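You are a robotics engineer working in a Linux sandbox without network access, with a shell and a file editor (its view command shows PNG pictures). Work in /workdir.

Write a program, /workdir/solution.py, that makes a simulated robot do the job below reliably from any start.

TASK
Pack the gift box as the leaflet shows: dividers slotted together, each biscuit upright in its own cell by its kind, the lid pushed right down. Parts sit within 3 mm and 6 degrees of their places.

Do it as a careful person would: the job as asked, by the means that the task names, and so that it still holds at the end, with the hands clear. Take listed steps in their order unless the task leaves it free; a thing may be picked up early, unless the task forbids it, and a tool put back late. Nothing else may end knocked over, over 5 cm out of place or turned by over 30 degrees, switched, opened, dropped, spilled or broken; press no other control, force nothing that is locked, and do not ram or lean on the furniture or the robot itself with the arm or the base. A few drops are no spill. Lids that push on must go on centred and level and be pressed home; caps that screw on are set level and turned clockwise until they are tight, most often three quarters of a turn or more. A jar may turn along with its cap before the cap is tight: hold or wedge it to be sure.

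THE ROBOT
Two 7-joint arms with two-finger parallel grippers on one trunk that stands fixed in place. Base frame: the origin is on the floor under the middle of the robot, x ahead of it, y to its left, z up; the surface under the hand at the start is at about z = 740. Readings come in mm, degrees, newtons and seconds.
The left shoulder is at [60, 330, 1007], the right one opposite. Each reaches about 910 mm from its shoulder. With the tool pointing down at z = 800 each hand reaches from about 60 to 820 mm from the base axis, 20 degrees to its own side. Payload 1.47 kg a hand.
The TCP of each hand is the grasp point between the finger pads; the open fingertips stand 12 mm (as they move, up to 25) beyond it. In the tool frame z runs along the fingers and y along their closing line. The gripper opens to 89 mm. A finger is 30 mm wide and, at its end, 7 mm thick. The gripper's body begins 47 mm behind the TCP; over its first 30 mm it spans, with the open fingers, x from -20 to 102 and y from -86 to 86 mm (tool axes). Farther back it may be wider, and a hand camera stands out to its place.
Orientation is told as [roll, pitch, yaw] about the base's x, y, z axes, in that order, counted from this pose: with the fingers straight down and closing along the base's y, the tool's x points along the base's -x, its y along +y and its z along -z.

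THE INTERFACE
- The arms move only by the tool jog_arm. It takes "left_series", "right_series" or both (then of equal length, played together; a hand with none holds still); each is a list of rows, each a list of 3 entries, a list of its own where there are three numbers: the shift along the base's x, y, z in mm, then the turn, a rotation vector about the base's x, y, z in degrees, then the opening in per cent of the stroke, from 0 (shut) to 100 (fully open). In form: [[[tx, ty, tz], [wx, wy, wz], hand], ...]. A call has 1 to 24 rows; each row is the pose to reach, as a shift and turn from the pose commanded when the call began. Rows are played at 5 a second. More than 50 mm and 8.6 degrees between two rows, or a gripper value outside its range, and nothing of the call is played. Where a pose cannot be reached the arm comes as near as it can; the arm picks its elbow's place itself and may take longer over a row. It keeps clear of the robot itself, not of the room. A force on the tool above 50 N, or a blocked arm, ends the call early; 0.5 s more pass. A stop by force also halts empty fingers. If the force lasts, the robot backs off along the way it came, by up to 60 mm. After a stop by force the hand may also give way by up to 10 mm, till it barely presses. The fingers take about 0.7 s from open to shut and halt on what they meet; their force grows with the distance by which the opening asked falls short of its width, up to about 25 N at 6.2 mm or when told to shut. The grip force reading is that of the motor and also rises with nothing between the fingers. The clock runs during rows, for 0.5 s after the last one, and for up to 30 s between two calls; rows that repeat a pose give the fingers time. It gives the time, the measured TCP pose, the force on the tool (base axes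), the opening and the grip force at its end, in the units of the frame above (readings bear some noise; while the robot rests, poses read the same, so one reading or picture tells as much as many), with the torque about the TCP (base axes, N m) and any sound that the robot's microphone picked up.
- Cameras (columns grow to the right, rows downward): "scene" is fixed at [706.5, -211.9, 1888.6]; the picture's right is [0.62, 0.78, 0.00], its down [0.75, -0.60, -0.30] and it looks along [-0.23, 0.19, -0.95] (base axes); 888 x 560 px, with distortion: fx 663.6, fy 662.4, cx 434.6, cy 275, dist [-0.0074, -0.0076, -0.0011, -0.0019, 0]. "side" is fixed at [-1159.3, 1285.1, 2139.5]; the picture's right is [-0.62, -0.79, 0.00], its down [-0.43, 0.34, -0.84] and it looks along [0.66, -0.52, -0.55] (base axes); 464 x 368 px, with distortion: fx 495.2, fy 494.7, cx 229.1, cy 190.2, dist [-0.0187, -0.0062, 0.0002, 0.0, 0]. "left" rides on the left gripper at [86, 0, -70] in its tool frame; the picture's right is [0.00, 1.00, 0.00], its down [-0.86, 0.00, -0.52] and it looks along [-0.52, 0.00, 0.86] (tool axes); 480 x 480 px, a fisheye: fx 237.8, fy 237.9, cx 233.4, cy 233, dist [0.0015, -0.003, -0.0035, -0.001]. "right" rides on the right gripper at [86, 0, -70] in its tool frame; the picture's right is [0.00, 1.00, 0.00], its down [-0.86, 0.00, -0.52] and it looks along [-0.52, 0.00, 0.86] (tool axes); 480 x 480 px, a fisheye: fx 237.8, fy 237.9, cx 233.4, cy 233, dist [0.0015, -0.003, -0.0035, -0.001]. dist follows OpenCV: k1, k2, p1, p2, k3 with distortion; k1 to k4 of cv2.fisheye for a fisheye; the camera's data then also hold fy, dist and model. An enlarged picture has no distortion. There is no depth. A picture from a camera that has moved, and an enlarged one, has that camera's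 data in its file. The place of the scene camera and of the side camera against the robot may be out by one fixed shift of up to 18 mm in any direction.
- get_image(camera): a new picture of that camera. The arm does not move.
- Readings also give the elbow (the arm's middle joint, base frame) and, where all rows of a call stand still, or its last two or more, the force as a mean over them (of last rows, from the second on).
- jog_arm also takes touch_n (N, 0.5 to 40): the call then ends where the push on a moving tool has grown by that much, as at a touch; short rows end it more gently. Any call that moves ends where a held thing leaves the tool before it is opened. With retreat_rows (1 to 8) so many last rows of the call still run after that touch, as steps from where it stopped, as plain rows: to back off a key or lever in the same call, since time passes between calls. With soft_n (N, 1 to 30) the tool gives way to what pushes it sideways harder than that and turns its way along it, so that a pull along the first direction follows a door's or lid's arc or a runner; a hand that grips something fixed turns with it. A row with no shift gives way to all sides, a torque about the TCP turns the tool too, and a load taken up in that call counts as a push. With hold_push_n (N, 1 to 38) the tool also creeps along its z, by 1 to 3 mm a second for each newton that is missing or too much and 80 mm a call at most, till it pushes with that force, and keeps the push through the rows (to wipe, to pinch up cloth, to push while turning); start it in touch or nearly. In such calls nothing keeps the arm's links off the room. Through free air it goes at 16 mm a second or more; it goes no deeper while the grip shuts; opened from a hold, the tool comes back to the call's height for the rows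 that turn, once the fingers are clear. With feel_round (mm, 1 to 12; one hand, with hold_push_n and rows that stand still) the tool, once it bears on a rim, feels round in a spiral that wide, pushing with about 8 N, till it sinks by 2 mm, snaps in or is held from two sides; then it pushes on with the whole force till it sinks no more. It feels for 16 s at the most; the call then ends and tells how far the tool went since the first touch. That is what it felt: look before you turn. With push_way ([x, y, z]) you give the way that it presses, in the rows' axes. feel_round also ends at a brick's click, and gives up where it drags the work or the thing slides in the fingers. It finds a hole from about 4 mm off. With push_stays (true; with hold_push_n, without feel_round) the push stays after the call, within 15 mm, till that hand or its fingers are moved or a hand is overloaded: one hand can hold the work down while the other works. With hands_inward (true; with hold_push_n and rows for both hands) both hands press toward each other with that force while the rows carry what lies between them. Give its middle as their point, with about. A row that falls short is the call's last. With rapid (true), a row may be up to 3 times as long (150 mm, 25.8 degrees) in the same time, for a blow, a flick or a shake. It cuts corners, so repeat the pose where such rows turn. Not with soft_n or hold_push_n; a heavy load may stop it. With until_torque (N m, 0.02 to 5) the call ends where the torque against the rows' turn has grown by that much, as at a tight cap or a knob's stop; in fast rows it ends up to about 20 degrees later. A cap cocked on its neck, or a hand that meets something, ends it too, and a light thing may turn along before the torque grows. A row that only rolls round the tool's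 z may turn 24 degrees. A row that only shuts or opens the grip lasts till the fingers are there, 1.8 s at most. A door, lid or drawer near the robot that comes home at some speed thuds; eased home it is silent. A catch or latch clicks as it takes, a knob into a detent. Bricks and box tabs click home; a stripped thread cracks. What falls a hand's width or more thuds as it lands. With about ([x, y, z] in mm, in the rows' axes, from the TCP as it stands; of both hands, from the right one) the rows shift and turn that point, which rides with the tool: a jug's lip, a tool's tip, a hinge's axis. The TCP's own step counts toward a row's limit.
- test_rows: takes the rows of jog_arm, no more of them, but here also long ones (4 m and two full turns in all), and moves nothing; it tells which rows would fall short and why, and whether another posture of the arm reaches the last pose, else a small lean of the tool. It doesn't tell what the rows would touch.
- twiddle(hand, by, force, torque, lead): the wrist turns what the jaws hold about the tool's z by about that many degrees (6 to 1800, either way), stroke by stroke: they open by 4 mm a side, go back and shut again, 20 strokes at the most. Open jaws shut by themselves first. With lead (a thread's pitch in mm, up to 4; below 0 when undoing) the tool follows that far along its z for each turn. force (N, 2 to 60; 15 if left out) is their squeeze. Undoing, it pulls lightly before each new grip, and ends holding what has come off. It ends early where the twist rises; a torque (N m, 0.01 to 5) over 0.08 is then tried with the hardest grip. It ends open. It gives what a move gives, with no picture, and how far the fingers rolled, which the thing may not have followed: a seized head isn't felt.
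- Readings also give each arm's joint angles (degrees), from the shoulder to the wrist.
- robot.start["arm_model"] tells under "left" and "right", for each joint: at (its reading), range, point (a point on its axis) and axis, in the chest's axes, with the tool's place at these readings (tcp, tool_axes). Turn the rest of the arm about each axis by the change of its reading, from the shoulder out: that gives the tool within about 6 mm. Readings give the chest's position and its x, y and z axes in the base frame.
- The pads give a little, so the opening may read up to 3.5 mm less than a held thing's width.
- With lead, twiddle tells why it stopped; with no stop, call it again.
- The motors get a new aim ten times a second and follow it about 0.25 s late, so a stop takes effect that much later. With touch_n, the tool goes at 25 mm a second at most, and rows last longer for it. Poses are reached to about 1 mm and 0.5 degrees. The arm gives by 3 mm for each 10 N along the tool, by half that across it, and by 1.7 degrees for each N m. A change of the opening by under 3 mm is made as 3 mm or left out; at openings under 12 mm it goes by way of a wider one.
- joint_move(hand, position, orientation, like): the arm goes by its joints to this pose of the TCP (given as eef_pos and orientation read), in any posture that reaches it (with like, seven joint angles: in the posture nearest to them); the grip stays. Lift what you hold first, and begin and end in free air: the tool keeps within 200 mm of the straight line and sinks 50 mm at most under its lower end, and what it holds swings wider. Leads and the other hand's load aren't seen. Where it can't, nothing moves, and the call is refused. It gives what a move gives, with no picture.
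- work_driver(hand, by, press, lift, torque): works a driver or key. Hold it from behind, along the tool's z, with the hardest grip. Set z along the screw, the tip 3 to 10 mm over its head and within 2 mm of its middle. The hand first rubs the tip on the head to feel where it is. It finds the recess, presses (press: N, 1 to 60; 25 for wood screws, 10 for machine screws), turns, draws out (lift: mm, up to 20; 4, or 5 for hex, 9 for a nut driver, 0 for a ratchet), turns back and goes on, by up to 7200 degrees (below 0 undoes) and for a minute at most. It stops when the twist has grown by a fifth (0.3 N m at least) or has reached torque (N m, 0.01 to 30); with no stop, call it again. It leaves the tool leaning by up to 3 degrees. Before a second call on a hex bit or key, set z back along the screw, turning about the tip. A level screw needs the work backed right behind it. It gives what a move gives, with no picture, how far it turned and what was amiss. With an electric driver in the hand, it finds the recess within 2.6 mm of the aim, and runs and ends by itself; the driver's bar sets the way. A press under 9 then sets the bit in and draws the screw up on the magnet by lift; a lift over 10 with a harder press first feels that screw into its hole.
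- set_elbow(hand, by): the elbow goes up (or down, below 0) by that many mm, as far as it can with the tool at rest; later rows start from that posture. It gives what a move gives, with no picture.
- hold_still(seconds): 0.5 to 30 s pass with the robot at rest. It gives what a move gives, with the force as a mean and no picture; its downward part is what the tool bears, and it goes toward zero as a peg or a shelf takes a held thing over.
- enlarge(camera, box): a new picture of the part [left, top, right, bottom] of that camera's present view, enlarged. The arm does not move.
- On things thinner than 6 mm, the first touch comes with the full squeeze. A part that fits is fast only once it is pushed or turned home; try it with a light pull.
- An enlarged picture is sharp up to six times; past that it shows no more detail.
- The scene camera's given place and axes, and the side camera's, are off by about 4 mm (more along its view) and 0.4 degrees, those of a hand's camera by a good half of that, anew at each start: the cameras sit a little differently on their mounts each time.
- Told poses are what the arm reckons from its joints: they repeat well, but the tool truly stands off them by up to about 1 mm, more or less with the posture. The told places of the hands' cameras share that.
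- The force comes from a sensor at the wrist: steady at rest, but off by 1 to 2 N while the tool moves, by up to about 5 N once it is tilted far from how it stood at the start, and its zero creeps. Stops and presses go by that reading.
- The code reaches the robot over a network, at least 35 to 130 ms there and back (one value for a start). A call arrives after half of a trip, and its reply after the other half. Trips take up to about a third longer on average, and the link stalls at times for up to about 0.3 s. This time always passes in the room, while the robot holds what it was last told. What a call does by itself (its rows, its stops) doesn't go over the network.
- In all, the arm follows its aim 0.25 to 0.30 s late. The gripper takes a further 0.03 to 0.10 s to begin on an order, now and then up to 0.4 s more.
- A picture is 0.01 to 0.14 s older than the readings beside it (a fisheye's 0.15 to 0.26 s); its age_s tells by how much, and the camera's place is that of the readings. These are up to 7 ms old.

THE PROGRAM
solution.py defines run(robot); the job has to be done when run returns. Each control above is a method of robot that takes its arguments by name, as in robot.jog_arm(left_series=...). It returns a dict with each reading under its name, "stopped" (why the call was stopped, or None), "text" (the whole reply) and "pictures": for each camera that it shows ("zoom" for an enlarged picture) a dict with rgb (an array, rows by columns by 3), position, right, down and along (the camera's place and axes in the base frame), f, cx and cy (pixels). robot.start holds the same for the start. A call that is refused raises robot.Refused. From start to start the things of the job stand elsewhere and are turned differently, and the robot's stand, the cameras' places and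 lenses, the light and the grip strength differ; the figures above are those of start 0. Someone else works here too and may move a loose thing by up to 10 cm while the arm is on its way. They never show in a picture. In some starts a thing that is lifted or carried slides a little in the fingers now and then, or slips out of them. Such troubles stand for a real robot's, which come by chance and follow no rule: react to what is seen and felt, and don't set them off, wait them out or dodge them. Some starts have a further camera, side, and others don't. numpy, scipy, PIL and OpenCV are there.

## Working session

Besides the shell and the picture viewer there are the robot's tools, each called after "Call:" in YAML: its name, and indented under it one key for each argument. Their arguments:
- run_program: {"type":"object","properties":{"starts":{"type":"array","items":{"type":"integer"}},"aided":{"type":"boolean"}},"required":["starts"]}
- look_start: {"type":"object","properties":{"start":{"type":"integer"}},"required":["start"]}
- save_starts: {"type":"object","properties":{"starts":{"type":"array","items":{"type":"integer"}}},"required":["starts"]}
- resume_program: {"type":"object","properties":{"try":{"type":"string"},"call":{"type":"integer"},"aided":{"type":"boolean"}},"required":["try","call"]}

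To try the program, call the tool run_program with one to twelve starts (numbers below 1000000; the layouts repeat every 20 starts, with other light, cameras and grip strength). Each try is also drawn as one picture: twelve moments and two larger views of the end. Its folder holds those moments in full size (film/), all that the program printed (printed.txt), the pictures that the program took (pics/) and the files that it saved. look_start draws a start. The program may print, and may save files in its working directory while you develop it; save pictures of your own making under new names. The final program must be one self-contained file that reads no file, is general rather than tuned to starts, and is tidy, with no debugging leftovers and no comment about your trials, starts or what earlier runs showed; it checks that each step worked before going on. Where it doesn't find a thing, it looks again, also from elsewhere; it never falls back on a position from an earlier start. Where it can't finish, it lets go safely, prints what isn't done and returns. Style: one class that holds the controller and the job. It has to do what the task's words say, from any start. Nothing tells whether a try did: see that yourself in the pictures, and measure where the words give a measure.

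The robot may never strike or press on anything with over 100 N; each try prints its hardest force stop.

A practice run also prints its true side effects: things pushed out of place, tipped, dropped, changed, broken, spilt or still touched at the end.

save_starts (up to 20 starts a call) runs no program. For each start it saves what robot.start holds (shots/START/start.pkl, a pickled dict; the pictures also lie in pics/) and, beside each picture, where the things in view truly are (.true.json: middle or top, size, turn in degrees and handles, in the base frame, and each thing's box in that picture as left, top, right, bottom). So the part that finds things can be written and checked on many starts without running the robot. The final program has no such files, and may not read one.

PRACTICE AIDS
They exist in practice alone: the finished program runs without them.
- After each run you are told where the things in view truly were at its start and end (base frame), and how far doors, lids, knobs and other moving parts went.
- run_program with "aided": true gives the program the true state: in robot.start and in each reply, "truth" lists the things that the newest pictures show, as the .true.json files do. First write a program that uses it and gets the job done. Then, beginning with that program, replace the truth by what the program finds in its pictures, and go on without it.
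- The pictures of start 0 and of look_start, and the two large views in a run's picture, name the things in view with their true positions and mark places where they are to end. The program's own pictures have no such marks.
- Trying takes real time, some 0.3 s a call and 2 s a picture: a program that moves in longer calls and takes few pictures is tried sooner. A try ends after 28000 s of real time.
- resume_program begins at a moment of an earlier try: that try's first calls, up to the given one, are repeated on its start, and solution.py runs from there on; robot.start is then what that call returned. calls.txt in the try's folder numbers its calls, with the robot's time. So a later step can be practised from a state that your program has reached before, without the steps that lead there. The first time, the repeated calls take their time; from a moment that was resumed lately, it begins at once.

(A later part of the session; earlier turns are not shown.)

```bash
cd /workdir; ls; ls dev src; wc -l src/*; cat dev/build.sh; cat dev/x_drops.py dev/x_cap.py dev/p_bis.py
```

```text
__pycache__
dev
pics
runs
shots
solution.py
src
start0
v
dev:
ba_box.py
ba_lid.py
base.py
base2.py
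bs.py
bt.py
build.sh
bx.py
bx2.py
ce.py
ce2.py
collect_tail.py
dg.py
dt.py
dt2.py
dt3.py
dt4.py
ed.py
held.py
ho.py
ih.py
ih2.py
lab.py
lf.py
lf2.py
mont.py
mounts.pkl
moved.py
names.py
p_bis.py
p_div.py
p_div_full.py
p_mix.py
p_wedge.py
pk.py
placed.py
rect.py
res.py
rg.py
s1.py
s2.py
sd.py
sd2.py
sl.py
st53.py
sum.sh
t1.py
t2.py
t3.py
t4.py
t5.py
t6.py
t7.py
t8.py
tail.py
tr.py
ts.py
ts2.py
u1.py
u2.py
u3.py
u3b.py
u4.py
u5.py
u6.py
vis0.py
w1.py
w2.py
w3.py
w4.py
x_cap.py
x_drops.py
x_grip.py
x_noop.py
x_nudge.py

src:
a_geometry.py
b_pictures.py
c_shapes.py
d_biscuits.py
e_dividers.py
g_packer.py
  194 src/a_geometry.py
   73 src/b_pictures.py
  206 src/c_shapes.py
  132 src/d_biscuits.py
  117 src/e_dividers.py
  799 src/g_packer.py
 1521 total
#!/bin/bash
# build.sh final | dev [extra file]
cd /workdir
if [ "$1" = final ]; then cat src/[a-z]_*.py > solution.py; else cat src/[a-z]_*.py dev/tail.py $2 > solution.py; fi
python3 -m py_compile solution.py && wc -l solution.py


_BOXES = [(531,58),(475,105),(475,91),(484,-52),(452,55),(512,45),(503,29),(506,16),(430,90),(572,84),(581,-1),(535,14),(485,6),(423,53),(553,107),(537,-21),(538,48),(485,-59),(477,-34),(506,102)]
def _layout(p):
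    c = [t['centre'] for t in p.now['truth'] if t['name'] == 'gift box'][0]
    return int(np.argmin([apart(c, b) for b in _BOXES]))
_PLAN = {}      # (stage, count of lifts in that stage) -> share of the carry, or -1 for the lift
_COUNT = {}
_DUE = [None]
_ga = _Robot.__getattr__
def _getattr(s, n):
    g = _ga(s, n)
    if n != 'jog_arm': return g
    def h(**k):
        p = _P[0]; hand = 'left' if 'left_series' in k else 'right'; rows = k[hand + '_series']
        if _DUE[0] is None or _DUE[0][0] != hand or not p.holds(hand) or len(rows) < 3 or 'touch_n' in k: return g(**k)
        share = _DUE[0][1]; _DUE[0] = None
        i = min(int(round(share * (len(rows) - 2))), len(rows) - 2, 20); wide = 100 * (p.width(hand) + 6) / STROKE
        k[hand + '_series'] = rows[:i] + [[*r[:2], wide] for r in rows[i:i + 2]] + [[*rows[i + 1][:2], wide], rows[i + 1]]
        r = g(**k); r = dict(r); r['stopped'] = 'injected drop'; _log('DROP', hand, share, r[hand + '_eef_pos'])
        return r
    return h
_Robot.__getattr__ = _getattr
_lift = Packer.lift
def _lift2(s, hand, part, height=CARRY):
    stage = s.to_do[0]; c = _COUNT[stage] = _COUNT.get(stage, 0) + 1
    share = _PLAN.get((stage, c))
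    if share is not None and share < 0: _DUE[0] = (hand, -share)
    r = _lift(s, hand, part, height)
    _DUE[0] = (hand, share) if share is not None and share >= 0 and r is not None else None
    return r
Packer.lift = _lift2


_CAP = [1500]
_play0 = Packer.play
def _play_capped(s, *a, **k):
    if s.now['time'] > _CAP[0]:
        _CAP[0] = 1e9; _log('ERROR time cap'); raise RuntimeError('time cap')
    return _play0(s, *a, **k)
Packer.play = _play_capped
def run(robot):
    p = _new(robot); n = _layout(p); _log('LAYOUT', n)
    plans = {0: {2: -0.5, 6: 0.8}, 1: {5: 0.3, 9: 1.0}, 3: {3: 0.6, 11: 0.85}, 4: {1: 0.9, 7: -0.8}, 8: {6: 0.5, 12: 0.7}, 12: {4: 0.75, 10: 0.95}}
    for c, share in plans.get(n, {}).items(): _PLAN['biscuits', c] = share
    lids = {0: -0.5, 1: 0.5, 3: 1.0, 4: 0.8, 8: 0.25}
    if n in lids: _PLAN['lid', 1] = lids[n]
    p.pack()
```

```bash
cd /workdir; sed -n 1,520p src/g_packer.py
```

```text
# ---------------------------------------------------------------- the job

CARRY = 842.0  # the TCP's height at which a held part clears all that lies about
HIGH = 1060.0  # the TCP's height for looking round, above the leaflet
SEATED = FLOOR + BISCUIT_HALF_HEIGHT  # the height of a packed biscuit's middle
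MEETING = (400, 0, 980)  # where a part goes from one hand to the other
STATIONS = {'left': [(470, 240, 90), (620, 330, 60), (340, 380, 110), (500, 60, 90), (680, 160, 60)],
            'right': [(420, -270, -90), (540, -330, -90), (480, 20, -90), (330, -380, -110), (330, -120, -60)]}

# Grips: the tool's pose in the frame of the part that it holds.
DIVIDER_GRIP = pose((0, 0, 17), TOOL_DOWN)
EDGES_GRIP = twist(about_x=90) @ pose((0, 0, 16), TOOL_DOWN)
LID_GRIP = pose((0, 0, 51), TOOL_DOWN)
BISCUIT_GRIP = pose((0, 0, 21), TOOL_DOWN)
CUP_GRIP = twist(about_x=180) @ pose((0, 0, 21), TOOL_DOWN)
FLANK_GRIP = twist(about_y=-90) @ pose((0, 0, 17), TOOL_DOWN)


class Packer:
    """Drives the two arms through the job."""

    def __init__(self, robot):
        self.robot = robot
        self.now = robot.start
        self.opening = {hand: STROKE for hand in SIDE}
        self.mount = {hand: np.eye(4) for hand in SIDE}
        self.source = None  # the tool's pose when it took up the present part
        self.box = None
        self.lid = None  # where the loose lid was last seen
        self.leaflet = np.zeros((0, 3))
        self.slots = []  # the dividers that are in, in the box's frame
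        self.vacated = []  # the places from which biscuits were taken
        self.misses = []  # the places where a part could not be measured or taken
        self.empty = [(kind, cell) for kind, cells in CELLS.items() for cell in cells]
        self.to_do = ['dividers', 'biscuits', 'lid']

    def pack(self):
        try:
            self.get_ready()
            for step in (self.pack_dividers, self.pack_biscuits, self.pack_lid):
                step()
                self.to_do.pop(0)
        except Exception as trouble:
            print(f'Not done: {", ".join(self.to_do)} ({trouble}).')
        for hand in SIDE:
            with suppress(self.robot.Refused):
                self.put_back(hand)
                self.park(hand)

    # ------------------------------------------------------------ moving

    def tool(self, hand):
        turn = Rotation.from_euler('xyz', self.now[hand + '_orientation'], degrees=True)
        return pose(self.now[hand + '_eef_pos'], turn.as_matrix() @ TOOL_DOWN)

    def width(self, hand):
        return self.now[hand + '_grip_width']

    def holds(self, hand, force=2):
        return self.width(hand) > self.opening[hand] + 1.2 and self.now[hand + '_gripper_force'] > force

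    def play(self, hand, poses, **options):
        """Runs the tool through these poses; False if it was stopped or fell short."""
        start = self.tool(hand)
        for first in range(0, len(poses), 24):
            batch = poses[first:first + 24]
            rows = [[(goal[:3, 3] - start[:3, 3]).tolist(), turn_between(start, goal).tolist(),
                     100 * self.opening[hand] / STROKE] for goal in batch]
            self.now = self.robot.jog_arm(**{hand + '_series': rows}, **options)
            start = batch[-1]
            if self.now['stopped'] or not near(self.tool(hand), start, 6, 3):
                return False
        return True

    def way(self, hand, goal, step=45):
        return sweep(hand, self.tool(hand), goal, self.now[hand + '_joint angles'][6], step)

    def move(self, hand, goal, step=45, **options):
        return self.play(hand, self.way(hand, goal, step) + [goal], **options)

    def feel(self, hand, goal, force=4):
        """Moves slowly; False if it touched something on the way."""
        return self.move(hand, goal, 4, touch_n=force)

    def close_in(self, hand, goal):
        """Goes to a grip along the tool's axis, feeling the last of the way and all of it below the box's rim."""
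        slow = np.clip(RIM + 4 + fingertip(self.opening[hand]) - goal[2, 3], 22, 45)
        return self.move(hand, goal @ twist(z=-slow)) and self.feel(hand, goal)

    def light_push(self, hand):
        """What the force sensor will read when the hand, now in free air, bears lightly on something."""
        return max(3.3 + self.now[hand + '_force'][2], 1)

    def grip(self, hand, opening):
        self.opening[hand] = min(opening, STROKE)
        self.play(hand, [self.tool(hand)])

    def pinch(self, hand, width):
        """Closes by small steps on a frail thing of about this width, till it is held with 5 to 15 N."""
        for opening in width + np.array([3, -2, -5, -8, -11, -14]):
            self.grip(hand, opening)
            if self.holds(hand, 5):
                return True
        return False

    def clamp(self, hand, least, most):
        """Shuts the fingers on a firm thing; if its width isn't between these, they open again."""
        opening = self.opening[hand]
        self.grip(hand, 0)
        if self.holds(hand) and least < self.width(hand) < most:
            return True
        self.grip(hand, opening)
        return False

    def rise(self, hand, height=CARRY):
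        below = height - self.tool(hand)[2, 3]
        return below < 3 or self.move(hand, raised(self.tool(hand), below), 25)

    def travel(self, hand, goal):
        """Goes to a pose over the things on the table and round the leaflet. False if it can't, or its load fell."""
        loaded, other = self.holds(hand), self.tool(OTHER[hand])
        if other[1, 3] * SIDE[hand] > -330 or other[2, 3] < 980:
            self.park(OTHER[hand])
        for _ in range(3):
            arrived = (self.rise(hand, min(CARRY, goal[2, 3]))
                       and all(self.move(hand, stop) for stop in self.stops(hand, goal)))
            if loaded and not self.holds(hand):
                return False
            if arrived:
                return True
            self.rise(hand, 930)
            self.lift_elbow(hand, self.tool(hand))
        return False

    def stops(self, hand, goal):
        gaps = [clearance(stop, 60, self.leaflet) for stop in [self.tool(hand)] + self.way(hand, goal, 25)]
        if min(gaps) >= min(25, gaps[0] - 1, gaps[-1] - 1):
            return [goal]
        front = self.leaflet[:, 0].min() - 110
        return [level(min(front - stop[0, 3], 0), 0, 0) @ stop for stop in (self.tool(hand), goal)] + [goal]

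    def park(self, hand):
        self.rise(hand)
        for stop in self.stops(hand, downward(360, 400 * SIDE[hand], 1020, 90 * SIDE[hand])):
            self.move(hand, stop)

    def lift_elbow(self, hand, goal):
        """Goes to a pose by the joints, into the posture with the elbow up. False if it can't."""
        like = [-SIDE[hand] * azimuth(hand, goal[:3, 3]), -10, 0, 125, 0, 70, wrist_angle(hand, goal)]
        turn = Rotation.from_matrix(goal[:3, :3] @ TOOL_DOWN).as_euler('xyz', degrees=True)
        try:
            self.now = self.robot.joint_move(hand=hand, position=goal[:3, 3].tolist(), orientation=turn.tolist(),
                                             like=[float(angle) for angle in like])
        except self.robot.Refused:
            return False
        return True

    def effort(self, hand, tool):
        """What it costs the arm to take a pose: near its limits a lot, else the turn of its wrist."""
        wrist = wrist_angle(hand, tool)
        return (10 * max(abs(wrist) - 155, 0) + abs(wrist - self.now[hand + '_joint angles'][6]) / 60
                + overreach(hand, raised(tool, max(CARRY - tool[2, 3], 0))) + cramp(hand, tool) / 3)

    def awkwardness(self, hand, tool, opening, obstacles=()):
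        """What speaks against a pose: the arm's effort, and how near the hand comes to things."""
        return (self.effort(hand, tool) - min(clearance(tool, opening, np.vstack([self.leaflet, *obstacles])), 14)
                - min(clearance(tool, opening, self.leaflet), 40) / 5)

    def easiest(self, hand, poses, opening, obstacles=()):
        return min(poses, key=lambda tool: self.awkwardness(hand, tool, opening, obstacles))

    def either_way(self, hand, frame, grip):
        """A part's frame, or that turned by half a turn, whichever the hand can better hold it in."""
        return self.easiest(hand, [frame @ level(0, 0, 0, turn) @ grip for turn in (0, 180)], 30) @ inverse(grip)

    def lift(self, hand, part, height=CARRY):
        """Lifts a gripped part; returns its frame in the tool's, or None if it stayed behind or fell."""
        self.source = self.tool(hand)
        held = inverse(self.source) @ part
        held[1, 3] = 0
        return held if self.rise(hand, height) and self.holds(hand) else None

    def put_back(self, hand, goal=None):
        """Sets down what the hand holds at this pose or else where it came from, or as near there as it gets."""
        if self.holds(hand):
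            self.travel(hand, raised(self.source if goal is None else goal, 50))
        if self.holds(hand):
            self.feel(hand, raised(self.tool(hand), TABLE - self.tool(hand)[2, 3]))
            self.grip(hand, self.width(hand) + 12)
            self.rise(hand)

    def meet(self, giver, held, grips, opening):
        """Holds a part out, and brings the other hand before it for one of these grips; returns that grip."""
        taker, side = OTHER[giver], SIDE[giver]
        lean = angle_between(UP, (held @ grips[0])[:3, 2]) / 2
        wanted = twist(about_x=side * lean)[:3, :3] @ -UP
        offers = [level(*MEETING) @ twist(about_x=-side * lean) @ downward(0, 0, 0, yaw) @ level(*-held[:3, 3])
                  for yaw in (0, 90, 180, 270)]

        def cost(choice):
            offer, grip = choice
            take = offer @ held @ grip
            return (10 * angle_between(take[:3, 2], wanted) + abs(wrist_angle(giver, offer)) + abs(wrist_angle(taker, take))
                    + 3 * abs(grip[0, 3]) - 40 * min(clearance(take, opening, hand_points(offer, self.width(giver))), 15))

        offer, grip = min(product(offers, grips), key=cost)
        self.opening[taker] = opening
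        stops = [downward(*offer[:3, 3], tool_yaw(tool)) for tool in (self.tool(giver), offer)]
        if not (all(self.travel(giver, stop) for stop in stops) and self.move(giver, offer)):
            return None
        before = offer @ held @ grip @ twist(z=-45)
        ready = self.move(taker, before @ twist(z=-90)) and self.move(taker, before)
        return grip if ready and self.holds(giver) else None

    def pass_over(self, giver, part, gripped):
        """Ends a meeting: the giver lets go if the other hand has the part. Returns its frame in that tool's."""
        taker = OTHER[giver]
        held = inverse(self.tool(taker)) @ part
        held[1, 3] = 0
        leaver = giver if gripped else taker
        self.grip(leaver, self.width(leaver) + 16)
        self.move(leaver, self.tool(leaver) @ twist(z=-120), 25)
        self.park(leaver)
        return held if self.holds(taker) else None

    # ------------------------------------------------------------ looking

    def look(self, hand):
        picture = self.robot.get_image(camera=hand)['pictures'][hand]
        return make_view(picture, self.tool(hand), self.width(hand), self.mount[hand])

    def look_from(self, hand, goal):
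        """A view from this pose, or from as near it as the arm's reach and the leaflet allow."""
        for _ in range(15):
            outward = unit((goal[:3, 3] - SHOULDER[hand]) * (1, 1, 0)) * 10
            if cramp(hand, goal):
                goal = level(*outward) @ goal
            elif overreach(hand, goal) or clearance(goal, 60, self.leaflet) < 20:
                goal = level(*-outward) @ goal
        self.travel(hand, goal)
        return self.look(hand)

    def look_down(self, hand, x, y, yaw):
        """A view from high above a place. The elbow wanders as the arm works; here it is put up again."""
        goal = downward(x, y, HIGH, yaw) @ twist(-CAMERA_OFFSET)
        view = self.look_from(hand, goal)
        if abs(self.now[hand + '_joint angles'][2]) > 20:
            self.lift_elbow(hand, view.tool)
        return view

    def find(self, name, first, seek):
        """Looks over the table till seek gives a part; the longer it takes, the more doubtful a one will do.

        Returns the hand to take it with, and the part."""
        found = []
        stations = [(hand, station) for hand in (first, OTHER[first]) for station in STATIONS[hand]]
        for count, (hand, station) in enumerate(stations):
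            for part in seek(self.look_down(hand, *station)):
                part.doubt += self.missed(part.place)
                found.append(part)
            if any(part.doubt < 0.4 + 0.4 * count for part in found):
                break
        if not found:
            raise RuntimeError(f'{name} is not to be seen')
        best = min(found, key=lambda part: part.doubt)
        return first if best.place[1] * SIDE[first] > -120 else OTHER[first], best

    def missed(self, place):
        return sum(apart(place, miss) < 18 for miss in self.misses)

    def lies_free(self, view, place):
        """Whether a place is on the table, and neither in the box nor on the leaflet."""
        return place[0] > 170 and not within(self.box, BOX, place) and not covers(self.leaflet, view.eye, place)

    def look_over(self, hand, place, height):
        """A view from nearly straight above a place in the box."""
        poses = [downward(*place[:2], height, heading(self.box) + turn) @ twist(-55) for turn in (0, 90, 180, 270)]
        return self.look_from(hand, self.easiest(hand, poses, 50))

    def get_ready(self):
        for hand in ('right', 'left'):
            for x, y, z, yaw in ((400, 350, 1020, 90), (450, 330, 1060, 60), (400, 400, 1060, 130)):
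                if self.lift_elbow(hand, downward(x, y * SIDE[hand], z, yaw * SIDE[hand])):
                    break
        views = [self.look_down('left', 500, 230, 90), self.look_down('right', 500, 40, -90)]
        self.find_box('right', views[-1])
        leaflet = seek_leaflet(views, self.box)
        if leaflet is None:
            leaflet = seek_leaflet([self.look_down(hand, 600, 60 * side, 90 * side) for hand, side in SIDE.items()], self.box)
        if leaflet is not None:
            self.leaflet = leaflet
        for hand in ('left', 'right'):
            self.calibrate(hand)

    def find_box(self, hand, view=None, load=None):
        """Finds the box in this view or else from other places; load is the frame of a lid in the hand."""
        places = [(480, 40), (480, 170 * SIDE[hand]), (480, -130 * SIDE[hand]), (350, 40), (600, 40)]
        for view in chain([view] if view else [], (self.look_down(hand, *place, 90 * SIDE[hand]) for place in places)):
            if load is not None:
                hide_lid(view, view.tool @ load)
            box = seek_frame(view, lid=False)
            if box is not None:
                turn = heading(box) if self.box is None else heading(self.box) + wrap(heading(box) - heading(self.box), 180)
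                self.box = level(box[0, 3], box[1, 3], TABLE, turn)
                return
        raise RuntimeError('the box is not to be seen')

    def see_box(self, hand, view):
        """Measures the box anew. False if it has been moved, and had to be found again."""
        box = fit_shape([view], BOX_SHAPE, self.box, (10, 10, 0, 0, 0, 5))
        if box is None:
            self.find_box(hand, view)
            return False
        stayed = apart(box[:3, 3], self.box[:3, 3]) < 5
        self.box = view.box = box
        return stayed

    def view_box(self, hand, spot=(0, 0), height=930):
        """A view from above a spot of the box, with the box measured in it."""
        for _ in range(4):
            view = self.look_over(hand, apply(self.box, (*spot, 0)), height)
            if self.see_box(hand, view):
                return view
        raise RuntimeError('the box cannot be measured')

    def calibrate(self, hand):
        """Measures how the camera sits on the hand, by spinning it over the box at two heights."""
        for _ in range(4):
            x, y = self.box[:2, 3]
            views = [self.look_from(hand, downward(x, y, height, azimuth(hand, (x, y)) + 180 + SIDE[hand] * wrist))
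                     for wrist, height in ((-135, 960), (-45, 865), (45, 960), (135, 865))]
            mount, box, share = fit_mount(views, self.box)
            if share > 0.6:
                self.mount[hand], self.box = mount, box
                return
            self.find_box(hand)
        raise RuntimeError(f'the {hand} camera cannot be measured')

    # ------------------------------------------------------------ dividers

    def pack_dividers(self):
        for length, x, y, turn in DIVIDERS:
            slot = level(x, y, FLOOR - TABLE + DIVIDER_HEIGHT / 2, turn)
            for attempt in range(14):
                stray = self.stray_divider('right', length) if attempt else None
                hand, strip = ('right', stray) if stray else self.find_divider(length)
                hand, held = self.fetch_divider(hand, length, strip)
                if held is not None and self.insert_divider(hand, length, held, slot):
                    break
                self.misses.append(strip.place)
                for arm in SIDE:
                    self.put_back(arm)
            else:
                raise RuntimeError('a divider does not go in')
            self.slots.append(slot)
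            self.misses.clear()
        self.straighten_dividers('right')

    def find_divider(self, length):
        """A loose divider of this length; standing ones come first, which leaves room round a fallen one."""
        def seek(view):
            lid = seek_frame(view, True, TRAY)
            self.lid = self.lid if lid is None else lid
            for strip in seek_dividers(view, length):
                ribbon = self.lid is not None and lies_along(strip.frame, self.lid @ level(0, 0, 0, 90), 14)
                strip.doubt = 1.5 * ramp(strip.score, 0.9, 0.55) + 0.5 * strip.breadth ** 2 + 2 * ribbon
                if self.lies_free(view, strip.place):
                    yield strip

        return self.find('a divider', 'right', seek)

    def stray_divider(self, hand, length):
        """A divider that has fallen into the box or onto it, or None."""
        self.opening[hand] = 20
        for strip in seek_dividers(self.view_box(hand), length, RIM - 10):
            over = within(self.box, BOX, apply(strip.frame, np.outer((-0.5, 0, 0.5), X * length))).any()
            packed = strip.breadth < 0.7 and any(lies_along(strip.frame, self.box @ slot, 14) for slot in self.slots)
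            if over and not packed and strip.score > 0.7 and self.missed(strip.place) < 4:
                return strip
        return None

    def fetch_divider(self, hand, length, strip):
        """Takes a divider by its top edge. Returns the hand that has it, and its frame in that tool's or None."""
        self.opening[hand] = 20
        rough = self.either_way(hand, strip.frame, DIVIDER_GRIP)
        views = [self.look_from(hand, rough @ DIVIDER_GRIP @ twist(-60, aside, -85)) for aside in (75, -75, 0)]
        frame = size_up_divider(views, length, rough)
        if frame is None:
            return hand, None
        if angle_between(frame[:3, 2], UP) < 25:
            return hand, self.take_divider(hand, views, frame, self.missed(strip.place))
        held = self.scoop_divider(hand, views, length, frame, self.missed(strip.place))
        if held is not None and held[2, 2] < -0.5:
            hand, held = OTHER[hand], self.turn_divider(hand, length, held, EDGES_GRIP, DIVIDER_HEIGHT)
        if held is not None:
            hand, held = OTHER[hand], self.turn_divider(hand, length, held, DIVIDER_GRIP, DIVIDER_THICKNESS)
        return hand, held

    def reach_divider(self, hand, views, grips, width, skip):
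        """Goes to the best of these grips that the fingers get down to; skip passes over so many. False if to none."""
        opening, walls = self.opening[hand], [rim_points(self.box, BOX, (10, 25, BOX[2]))]
        costs = [4 * rank + self.awkwardness(hand, grip, opening, walls) + 250 * crowding(views, grip, width, opening)
                 for rank, grip in enumerate(grips)]
        for index in np.roll(np.argsort(costs), -skip):
            if not self.travel(hand, grips[index] @ twist(z=-45)):
                continue
            push = self.light_push(hand)
            if self.close_in(hand, grips[index]):
                return True
            if width > 8 and near(self.tool(hand), grips[index], 7, 3):
                return self.play(hand, [self.tool(hand)] * 3, hold_push_n=push)
            if width <= 8 and near(self.tool(hand), grips[index], 10.5, 3):
                return self.move(hand, self.tool(hand) @ twist(z=-0.7))
        return False

    def take_divider(self, hand, views, frame, misses):
        """Takes a standing divider by its faces, if possible in the middle; after misses with a narrower opening."""
        self.opening[hand] = max(13 - 3 * misses, 7)
        grips = [self.either_way(hand, frame @ level(x, 0, 0), DIVIDER_GRIP) @ DIVIDER_GRIP for x in (0, 52, -52)]
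        if not (self.reach_divider(hand, views, grips, DIVIDER_THICKNESS, misses // 2) and self.clamp(hand, 1, 3.7)):
            return None
        return self.lift(hand, pose(frame[:3, 3], self.tool(hand)[:3, :3] @ TOOL_DOWN))

    def scoop_divider(self, hand, views, length, frame, skip):
        """Takes a fallen divider by its edges, off its middle. One that leans may stand up between the fingers."""
        across = unit(np.cross(UP, frame[:3, 0]))
        bed = pose(frame[:3, 3], np.column_stack([frame[:3, 0], across, np.cross(frame[:3, 0], across)]))
        _, wide, low = np.abs(bed[:3, :3].T @ frame[:3, :3]) @ (0, DIVIDER_THICKNESS, DIVIDER_HEIGHT)
        self.opening[hand] = wide + 8
        grip = downward(0, 0, fingertip(wide + 8) - low / 2 - 3, 0)
        spots = [side * x for x in (length / 2 - 22, 32, length / 2 - 6) for side in (1, -1)] + [0]
        grips = [self.either_way(hand, bed @ level(x, 0, 0), grip) @ grip for x in spots]
        if not (self.reach_divider(hand, views, grips, wide, skip) and self.clamp(hand, 1, 27)):
            return None
        if self.width(hand) < 3.7 and abs(frame[2, 2]) > 0.2:
            frame = bed @ twist(0, 0, (DIVIDER_HEIGHT - low) / 2, 0 if frame[2, 2] > 0 else 180)
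        elif self.width(hand) < 15:
            self.grip(hand, self.width(hand) + 8)
            return None
        return self.lift(hand, frame)

    def turn_divider(self, giver, length, held, grip, width):
        """The other hand takes over a divider with this grip, of this width; returns its frame in that tool's, or None."""
        taker = OTHER[giver]
        grips = [level(x, 0, 0) @ grip @ twist(about_z=turn) for x in (0, 52, -52) for turn in (0, 180)]
        grip = self.meet(giver, held, grips, width + 17)
        part, gripped = self.tool(giver) @ held, False
        if grip is not None:
            views = []
            for aside in (55, -55, 0):
                self.move(taker, part @ grip @ twist(-40, aside, -85))
                views.append(self.look(taker))
            seen = settle_divider(views, length, fit_divider(views, length, part)[0])
            if seen is not None and near(seen, part, 20, 40):
                part = seen
                gripped = (self.move(taker, part @ grip @ twist(z=-45)) and self.close_in(taker, part @ grip)
                           and self.clamp(taker, 0.6 * width, width + 1.5))
        return self.pass_over(giver, part, gripped)

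    def insert_divider(self, hand, length, held, slot):
        """Puts a held divider into its slot in the box and makes sure that it is there. False if it isn't."""
        for _ in range(4):
            goal = self.either_way(hand, self.box @ slot, inverse(held))
            turned = inverse(self.box) @ goal
            if not self.travel(hand, raised(goal, BOX[2] + 16) @ inverse(held)):
                break
            view = self.look(hand)
            if not self.see_box(hand, view):
                continue
            frame = fit_shape([view], plate(length), view.tool @ held, (3, 0.5, 0, 0, 0, 0.3))
            if frame is not None:
                held = inverse(view.tool) @ frame
            if self.holds(hand) and self.lower_divider(hand, length, held, self.box @ turned):
                self.grip(hand, 16)
                return self.check_divider(hand, length, turned)
            if not self.holds(hand):
                break
        return False

    def lower_divider(self, hand, length, held, goal):
        """Dips one end under the rim first, sets it near the wall and then brings the rest down level."""
        rim, dip, foot = RIM - FLOOR, np.degrees(12 / length), level(0, 0, -DIVIDER_HEIGHT / 2)
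        stages = [(-2, rim + 14, dip), (-2, rim + 10, dip), (-2, rim + 6, dip), (-2, rim + 2.5, dip), (0.5, rim + 2, dip),
                  (0.5, rim - 1, dip * 2 / 3), (0.5, rim - 4, dip / 3), (0.5, rim - 7, 0)]
        stages += [(0, height, 0) for height in np.arange(rim - 11, -7, -3.5)]
        self.play(hand, [goal @ foot @ twist(x, 0, z, 0, pitch) @ inverse(held @ foot) for x, z, pitch in stages], touch_n=5)
        if not self.holds(hand) or (self.tool(hand) @ held @ foot)[2, 3] > FLOOR + 9:
            return False
        self.feel(hand, raised(self.tool(hand), -3), 5)
        return True

    def check_divider(self, hand, length, slot):
        """Makes sure by oblique views that a divider is down in its slot, and presses it down if it isn't."""
        over = raised(self.box @ slot @ DIVIDER_GRIP, 65)
        for aside in (80, -80, 60, -60):
            view = self.look_from(hand, over @ twist(-30, aside))
            self.see_box(hand, view)
            goal = self.box @ slot
            frame = fit_shape([view], plate(length), goal, (0, 2, 0, 0, 0, 1), (5, 3))
            ends = np.outer((-0.5, 0.5), X * length)
            if frame is not None and np.abs(apply(inverse(goal) @ frame, ends)[:, 1]).max() < 2.5:
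                return True
            if aside == -80:
                self.grip(hand, 0)
                for x in (0, length / 2 - 25, 25 - length / 2):
                    top = goal @ downward(x, 0, DIVIDER_HEIGHT / 2 + fingertip(0), 0)
                    if self.travel(hand, raised(top, 45)):
                        self.feel(hand, raised(top, -4), 8)
        return False

    def straighten_dividers(self, hand):
        """Measures how the short dividers lean in their slots, and sets each that does upright between the fingers."""
        self.opening[hand] = 16
        for limit in (2.5, 3, 3.5, 4, 4.5, 5):
            views = [self.view_box(hand, (x, 0), 850) for x in (125, -125)]
            align(views[0], self.box)
            frames = [fit_shape(views, plate(SHORT), self.box @ slot, (0, 2, 0, 10, 0, 1), (4, 3, 2)) for slot in self.slots[2:]]
            leaning = [inverse(self.box) @ level(*frame[:3, 3], heading(frame)) for frame in frames
```

```bash
cd /workdir; sed -n 520,800p src/g_packer.py
```

```text
            leaning = [inverse(self.box) @ level(*frame[:3, 3], heading(frame)) for frame in frames
                       if frame is not None and angle_between(frame[:3, 2], UP) > limit]
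            if not leaning:
                return
            for slot in leaning:
                grip = inverse(self.box) @ self.either_way(hand, self.box @ slot, DIVIDER_GRIP) @ DIVIDER_GRIP
                if self.see_box(hand, self.look_from(hand, raised(self.box @ grip, 58))) and self.close_in(hand, self.box @ grip):
                    self.clamp(hand, 1, 3.7)
                    self.grip(hand, 16)
        print('Not done: a divider may lean in its slots.')

    # ------------------------------------------------------------ biscuits

    def pack_biscuits(self):
        before = self.view_box('left')
        for _ in range(30):
            kind, cell = self.empty[0]
            hand, rough = self.find_biscuit(kind)
            hand, held = self.fetch_biscuit(hand, kind, rough)
            if held is None:
                self.misses.append(rough.place)
            else:
                self.place_biscuit(hand, cell, held)
            for arm in SIDE:
                self.put_back(arm)
            view = self.view_box('left')
            filled = [(kind, cell) for sort, cell in self.empty
                      if sort == kind and seated_biscuit([view], kind, self.middle(cell)) is not None]
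            if filled:
                self.empty.remove(filled[0])
                self.misses.clear()
                before = view
            else:
                self.clear_box('left', before)
            if not self.empty:
                return self.centre_biscuits('left')
        raise RuntimeError(f'{len(self.empty)} cells are still empty')

    def middle(self, cell):
        return apply(self.box, (*cell, SEATED - TABLE))

    def find_biscuit(self, kind):
        """A loose biscuit of this kind or else one that hides its kind."""
        def seek(view):
            patches = [(sort, place) for sort, place in seek_biscuits(view) if self.lies_free(view, place)]
            for sort, place in sorted(patches, key=lambda patch: (patch[0] is None, apart(patch[1], view.eye))):
                biscuit = size_up_biscuit([view], sort, place) if sort in (kind, None) else None
                if biscuit is not None:
                    ray = biscuit.place - view.eye
                    biscuit.place = view.eye + ray * (TRAY + 14 - view.eye[2]) / ray[2]
                    ribbon = self.lid is not None and within(self.lid, LID, biscuit.place, 10)
                    biscuit.doubt = 0.6 * (sort is None) + ramp(biscuit.score, 0.55, 0.25) + 6 * ribbon
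                    biscuit.others = [other for _, other in patches if apart(other, place) > 30]
                    yield biscuit
                    if biscuit.doubt < 0.3:
                        return

        return self.find(f'a {kind} biscuit', 'left', seek)

    def fetch_biscuit(self, hand, kind, rough):
        """Takes a biscuit by its top. Returns the hand that has it, and its frame in that tool's or None.

        One that stands tilted or in a tight spot is only moved to a better place."""
        biscuit = self.measure_biscuit(hand, rough)
        if biscuit is None:
            return hand, None
        grip, obstacles = biscuit.grip, self.obstacles(biscuit)
        tight = clearance(grip, 50, obstacles) < 0 or cramp(hand, grip) > 20 or abs(wrist_angle(hand, grip)) > 165
        tilted = 0.7 < biscuit.axis[2] < 0.99
        if not self.vacated and (tight or tilted) and not self.missed(rough.place):
            return hand, None
        if self.vacated and (tight or self.missed(rough.place) % 4 == 3):
            self.shift_biscuit(hand, biscuit)
            return hand, None
        held = self.take_biscuit(hand, biscuit, grip, 58 if clearance(grip, 58, obstacles) > 1 else 50)
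        if held is not None and self.vacated and tilted:
            self.set_aside(hand, biscuit)
            return hand, None
        if held is None or biscuit.axis[2] > 0.7:
            return hand, held
        return OTHER[hand], self.turn_biscuit(hand, held, kind)

    def set_aside(self, hand, biscuit):
        """Sets a held biscuit down where another was taken and there is room, turned so that it is easy to take."""
        place = max(self.vacated, key=lambda place: min([apart(place, other) for other in biscuit.others] + [70])
                    + min(place[2], TRAY + 15) - 70 * within(self.box, BOX, place, 60)) + 25 * UP
        yaws = np.array([tool_yaw(self.source), tool_yaw(biscuit.grip)])
        turn = min(range(0, 360, 30), key=lambda turn: sum(self.effort(hand, downward(*place, yaw)) for yaw in yaws + turn))
        self.put_back(hand, downward(*place, yaws[0] + turn))

    def obstacles(self, biscuit):
        """Points on what stands round a biscuit: the box's walls, the table and other biscuits."""
        table = [(*biscuit.place[:2] + way * radius, TABLE - 2) for way in AROUND[::2] for radius in (25, 50, 75)]
        return np.vstack([rim_points(self.box, BOX - wall, (15, 30, BOX[2])) for wall in (0, WALL)] + [table]
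                         + [other + np.pad(AROUND[::2] * 20, ((0, 0), (0, 1))) for other in biscuit.others])

    def best_grip(self, hand, biscuit):
        """The tool's pose for taking a biscuit; where the arm's reach asks for it, the tool leans."""
        frame = standing_on(biscuit.place, biscuit.axis)
        if -0.9 < biscuit.axis[2] <= 0.7:
            flank = min((frame @ level(0, 0, 0, yaw) for yaw in range(0, 360, 2)), key=lambda frame: frame[2, 0])
            return flank @ twist(about_y=min(90 - angle_between(biscuit.axis, UP), 0)) @ FLANK_GRIP
        grip, obstacles = BISCUIT_GRIP if biscuit.axis[2] > 0 else CUP_GRIP, [self.obstacles(biscuit)]
        for lean in (0, 15, 30, 45):
            grips = [frame @ level(0, 0, 0, yaw) @ twist(about_y=way) @ grip
                     for yaw in range(0, 360, 10) for way in {lean, -lean}]
            best = self.easiest(hand, grips, 58, obstacles)
            if not overreach(hand, raised(best, 70)) and not cramp(hand, best @ twist(z=-45)):
                break
        return best

    def measure_biscuit(self, hand, rough):
        """Looks at a biscuit from three sides, by the box's walls from straight above; returns its pose, or None."""
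        self.opening[hand] = 58
        over = raised(self.best_grip(hand, SimpleNamespace(place=rough.place, axis=UP, others=rough.others)), 50)
        if within(self.box, BOX, rough.place, 45):
            over = raised(downward(*rough.place, tool_yaw(over)), 80) @ twist(-CAMERA_OFFSET)
        views = [self.look_from(hand, over @ twist(*aside)) for aside in ((0, 90, -10), (0, -90, -10), (0, 0, 0))]
        biscuit = size_up_biscuit(views, rough.kind, rough.place)
        if biscuit is not None:
            biscuit.others = rough.others
            biscuit.grip = self.best_grip(hand, biscuit)
        return biscuit

    def take_biscuit(self, hand, biscuit, grip, opening):
        """Takes a biscuit with this grip; returns its frame in the tool's, or None."""
        self.opening[hand] = opening
        if not (self.travel(hand, grip @ twist(z=-45)) and self.close_in(hand, grip) and self.pinch(hand, 40)):
            self.grip(hand, opening)
            return None
        across = self.tool(hand)[:3, 1]
        axis = unit(biscuit.axis - across * (across @ biscuit.axis))
        held = self.lift(hand, pose(biscuit.place, np.column_stack([np.cross(across, axis), across, axis])))
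        if held is not None and biscuit.axis[2] > 0.99 and not within(self.box, BOX, biscuit.place, 20):
            self.vacated.append(biscuit.place)
        return held

    def shift_biscuit(self, hand, biscuit):
        """Takes a biscuit out of a tight spot, any way that the fingers fit, and sets it down where there is room."""
        tips = max(biscuit.place[2] - 5, FLOOR + DIVIDER_HEIGHT + 1.5 if within(self.box, BOX, biscuit.place) else 0)
        shifts = [downward(*biscuit.place[:2], tips + fingertip(48), heading(self.box) + yaw) @ twist(x, y)
                  for yaw in range(0, 360, 30) for x in (0, -6, 6) for y in (0, -2, 2, -4, 4, -6, 6)]
        obstacles = self.obstacles(biscuit)
        grip = min(shifts, key=lambda tool: self.effort(hand, tool) / 10 + apart(tool[:3, 3], biscuit.place) / 3
                   - min(clearance(tool, 48, obstacles), 2.5))
        if self.take_biscuit(hand, biscuit, grip, 48) is not None:
            self.set_aside(hand, biscuit)

    def clear_box(self, hand, before):
        """Takes out a biscuit that has fallen into the box since an earlier view of it."""
        for _ in range(6):
            view = self.look_from(hand, self.box @ inverse(before.box) @ before.tool)
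            if self.see_box(hand, view):
                place = seek_change(before, view)
                biscuit = place is not None and self.measure_biscuit(hand, SimpleNamespace(kind=None, place=place, others=[]))
                if not biscuit:
                    return
                self.shift_biscuit(hand, biscuit)
        raise RuntimeError('a biscuit has fallen into the box and does not come out')

    def turn_biscuit(self, giver, held, kind):
        """The other hand takes over a biscuit by its top, if it is of this kind; returns its frame in that tool's."""
        taker = OTHER[giver]
        grip = self.meet(giver, held, [level(0, 0, 0, yaw) @ BISCUIT_GRIP for yaw in (90, 270)], 58)
        part, gripped = self.tool(giver) @ held, False
        if grip is not None:
            part, view = part @ grip @ inverse(BISCUIT_GRIP), self.look(taker)
            fits = [fit_biscuit([view], sort, part[:3, 3], part[:3, 2], np.diag([2, 2, 0]) @ part[:3, :3].T, 0)
                    for sort in CELLS]
            seen = max(fits, key=lambda biscuit: biscuit.score)
            if seen.score > 0.3 and seen.kind == kind:
                part[:3, 3] = seen.place
                gripped = self.close_in(taker, part @ BISCUIT_GRIP) and self.pinch(taker, 40)
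        return self.pass_over(giver, part, gripped)

    def place_biscuit(self, hand, cell, held):
        """Lowers a biscuit into a cell, as far as the fingers can go, and lets it go."""
        at_end, at_side = abs(cell[0]) > 60, abs(cell[1]) > 30
        turns = (0, 90, 180, 270) if at_end == at_side else (0, 180) if at_end else (90, 270)
        tips = apply(inverse(held), [(x, 0, fingertip(self.width(hand))) for x in (15, -15)])[:, 2].min()
        height = (RIM if at_end and at_side else FLOOR + DIVIDER_HEIGHT) + 1.5 - tips
        for _ in range(3):
            goal = self.easiest(hand, [self.box @ level(*cell, height - TABLE, turn) @ inverse(held) for turn in turns], 50)
            turned = inverse(self.box) @ goal
            if not self.travel(hand, raised(goal, SEATED + 55 - height)):
                return
            view = self.look(hand)
            cv2.fillConvexPoly(view.free, cv2.convexHull(np.int32(project(view, apply(view.tool @ held, SKIN * 1.15)))), 0)
            if self.see_box(hand, view):
                goal = self.box @ turned
                if self.holds(hand) and self.move(hand, raised(goal, SEATED + 46 - height)) and self.feel(hand, goal):
                    self.grip(hand, 47)
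                self.rise(hand)
                return

    def centre_biscuits(self, hand):
        """Measures the biscuits row by row, and draws each that is off to the middle of its cell."""
        self.opening[hand] = 0
        for x in (-78, -26, 26, 78):
            row = [(kind, cell) for kind in CELLS for cell in CELLS[kind] if cell[0] == x]
            for limit in (1.3, 1.5, 1.7, 1.9, 2.1):
                views = [self.view_box(hand, (x, y), 870) for y in (35, -35)]
                align(views[0], self.box)
                places = [(seated_biscuit(views, kind, self.middle(cell)), self.middle(cell)) for kind, cell in row]
                off = [(place, middle) for place, middle in places if place is None or apart(place, middle) > limit]
                for place, middle in off:
                    self.drag_biscuit(hand, middle if place is None else place, middle)
                if not off:
                    break
            else:
                print('Not done: a biscuit may be off the middle of its cell.')

    def drag_biscuit(self, hand, place, goal):
        """Rests the shut fingertips lightly on a biscuit's top and slides it to the goal."""
        top = downward(*place[:2], SEATED + BISCUIT_HALF_HEIGHT + fingertip(0), tool_yaw(self.tool(hand)))
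        if self.travel(hand, raised(top, 25)) and self.feel(hand, raised(top, 2.5), 3):
            push = self.light_push(hand)
            self.play(hand, [self.tool(hand)] * 4, hold_push_n=push)
            start = self.tool(hand)
            self.play(hand, [level(*(goal - place) * share) @ start for share in (0.25, 0.5, 0.75, 1, 1)], hold_push_n=push)
        self.move(hand, raised(self.tool(hand), 25), 6)

    # ------------------------------------------------------------ lid

    def pack_lid(self):
        self.opening['right'] = 40
        self.view_box('right')
        for _ in range(7):
            hand, lid = self.find('the lid', 'right', self.seek_lid)
            held = self.take_lid(hand, lid.frame)
            if held is not None and self.put_lid_on(hand, held):
                return
            self.put_back(hand)
        raise RuntimeError('the lid does not go on')

    @staticmethod
    def seek_lid(view):
        for base in (TRAY, RIM - 15, RIM):
            frame = seek_frame(view, True, base)
            if frame is not None:
                return [SimpleNamespace(frame=frame, place=frame[:3, 3], doubt=0)]
        return []

    def take_lid(self, hand, rough):
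        """Takes the lid by its bow; returns its frame in the tool's, or None."""
        self.opening[hand] = 40
        lid = self.measure_lid(hand, self.either_way(hand, rough, LID_GRIP))
        if lid is None or not (self.close_in(hand, lid @ LID_GRIP) and self.clamp(hand, 12, 24)):
            return None
        return self.lift(hand, lid, max(CARRY + 15, self.tool(hand)[2, 3] + 35))

    def measure_lid(self, hand, lid):
        views = [self.look_from(hand, lid @ LID_GRIP @ twist(x, 0, z)) for x, z in ((-60, -110), (0, -45))]
        return fit_shape(views, LID_SHAPE, lid, (10, 10, 5, 2, 2, 5))

    def put_lid_on(self, hand, held):
        """Sets the lid on the box and presses it home. False if it fell, or doesn't sit afterwards."""
        for _ in range(4):
            goal = self.either_way(hand, self.box @ level(0, 0, BOX[2] + 2.5 - LID[2]), inverse(held))
            if not self.travel(hand, raised(goal, 45) @ inverse(held)):
                return False
            view = self.look(hand)
            lid = fit_shape([view], LID_SHAPE, view.tool @ held, (3, 1, 3, 0.3, 2, 1))
            if lid is not None:
                held = inverse(view.tool) @ lid
            self.move(hand, raised(goal, 28) @ inverse(held), 20)
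            touched = not self.feel(hand, raised(goal, -9) @ inverse(held), 5)
            if not self.holds(hand):
                return False
            if touched and (self.tool(hand) @ held)[2, 3] < goal[2, 3] + 6:
                self.feel(hand, raised(self.tool(hand), -8), 12)
                self.grip(hand, 40)
                lid = self.measure_lid(hand, goal)
                return lid is not None and near(lid, goal, 5, 2) and lid[2, 3] < goal[2, 3] + 2.5
            self.find_box(hand, load=held)
        return False


def run(robot):
    Packer(robot).pack()
```

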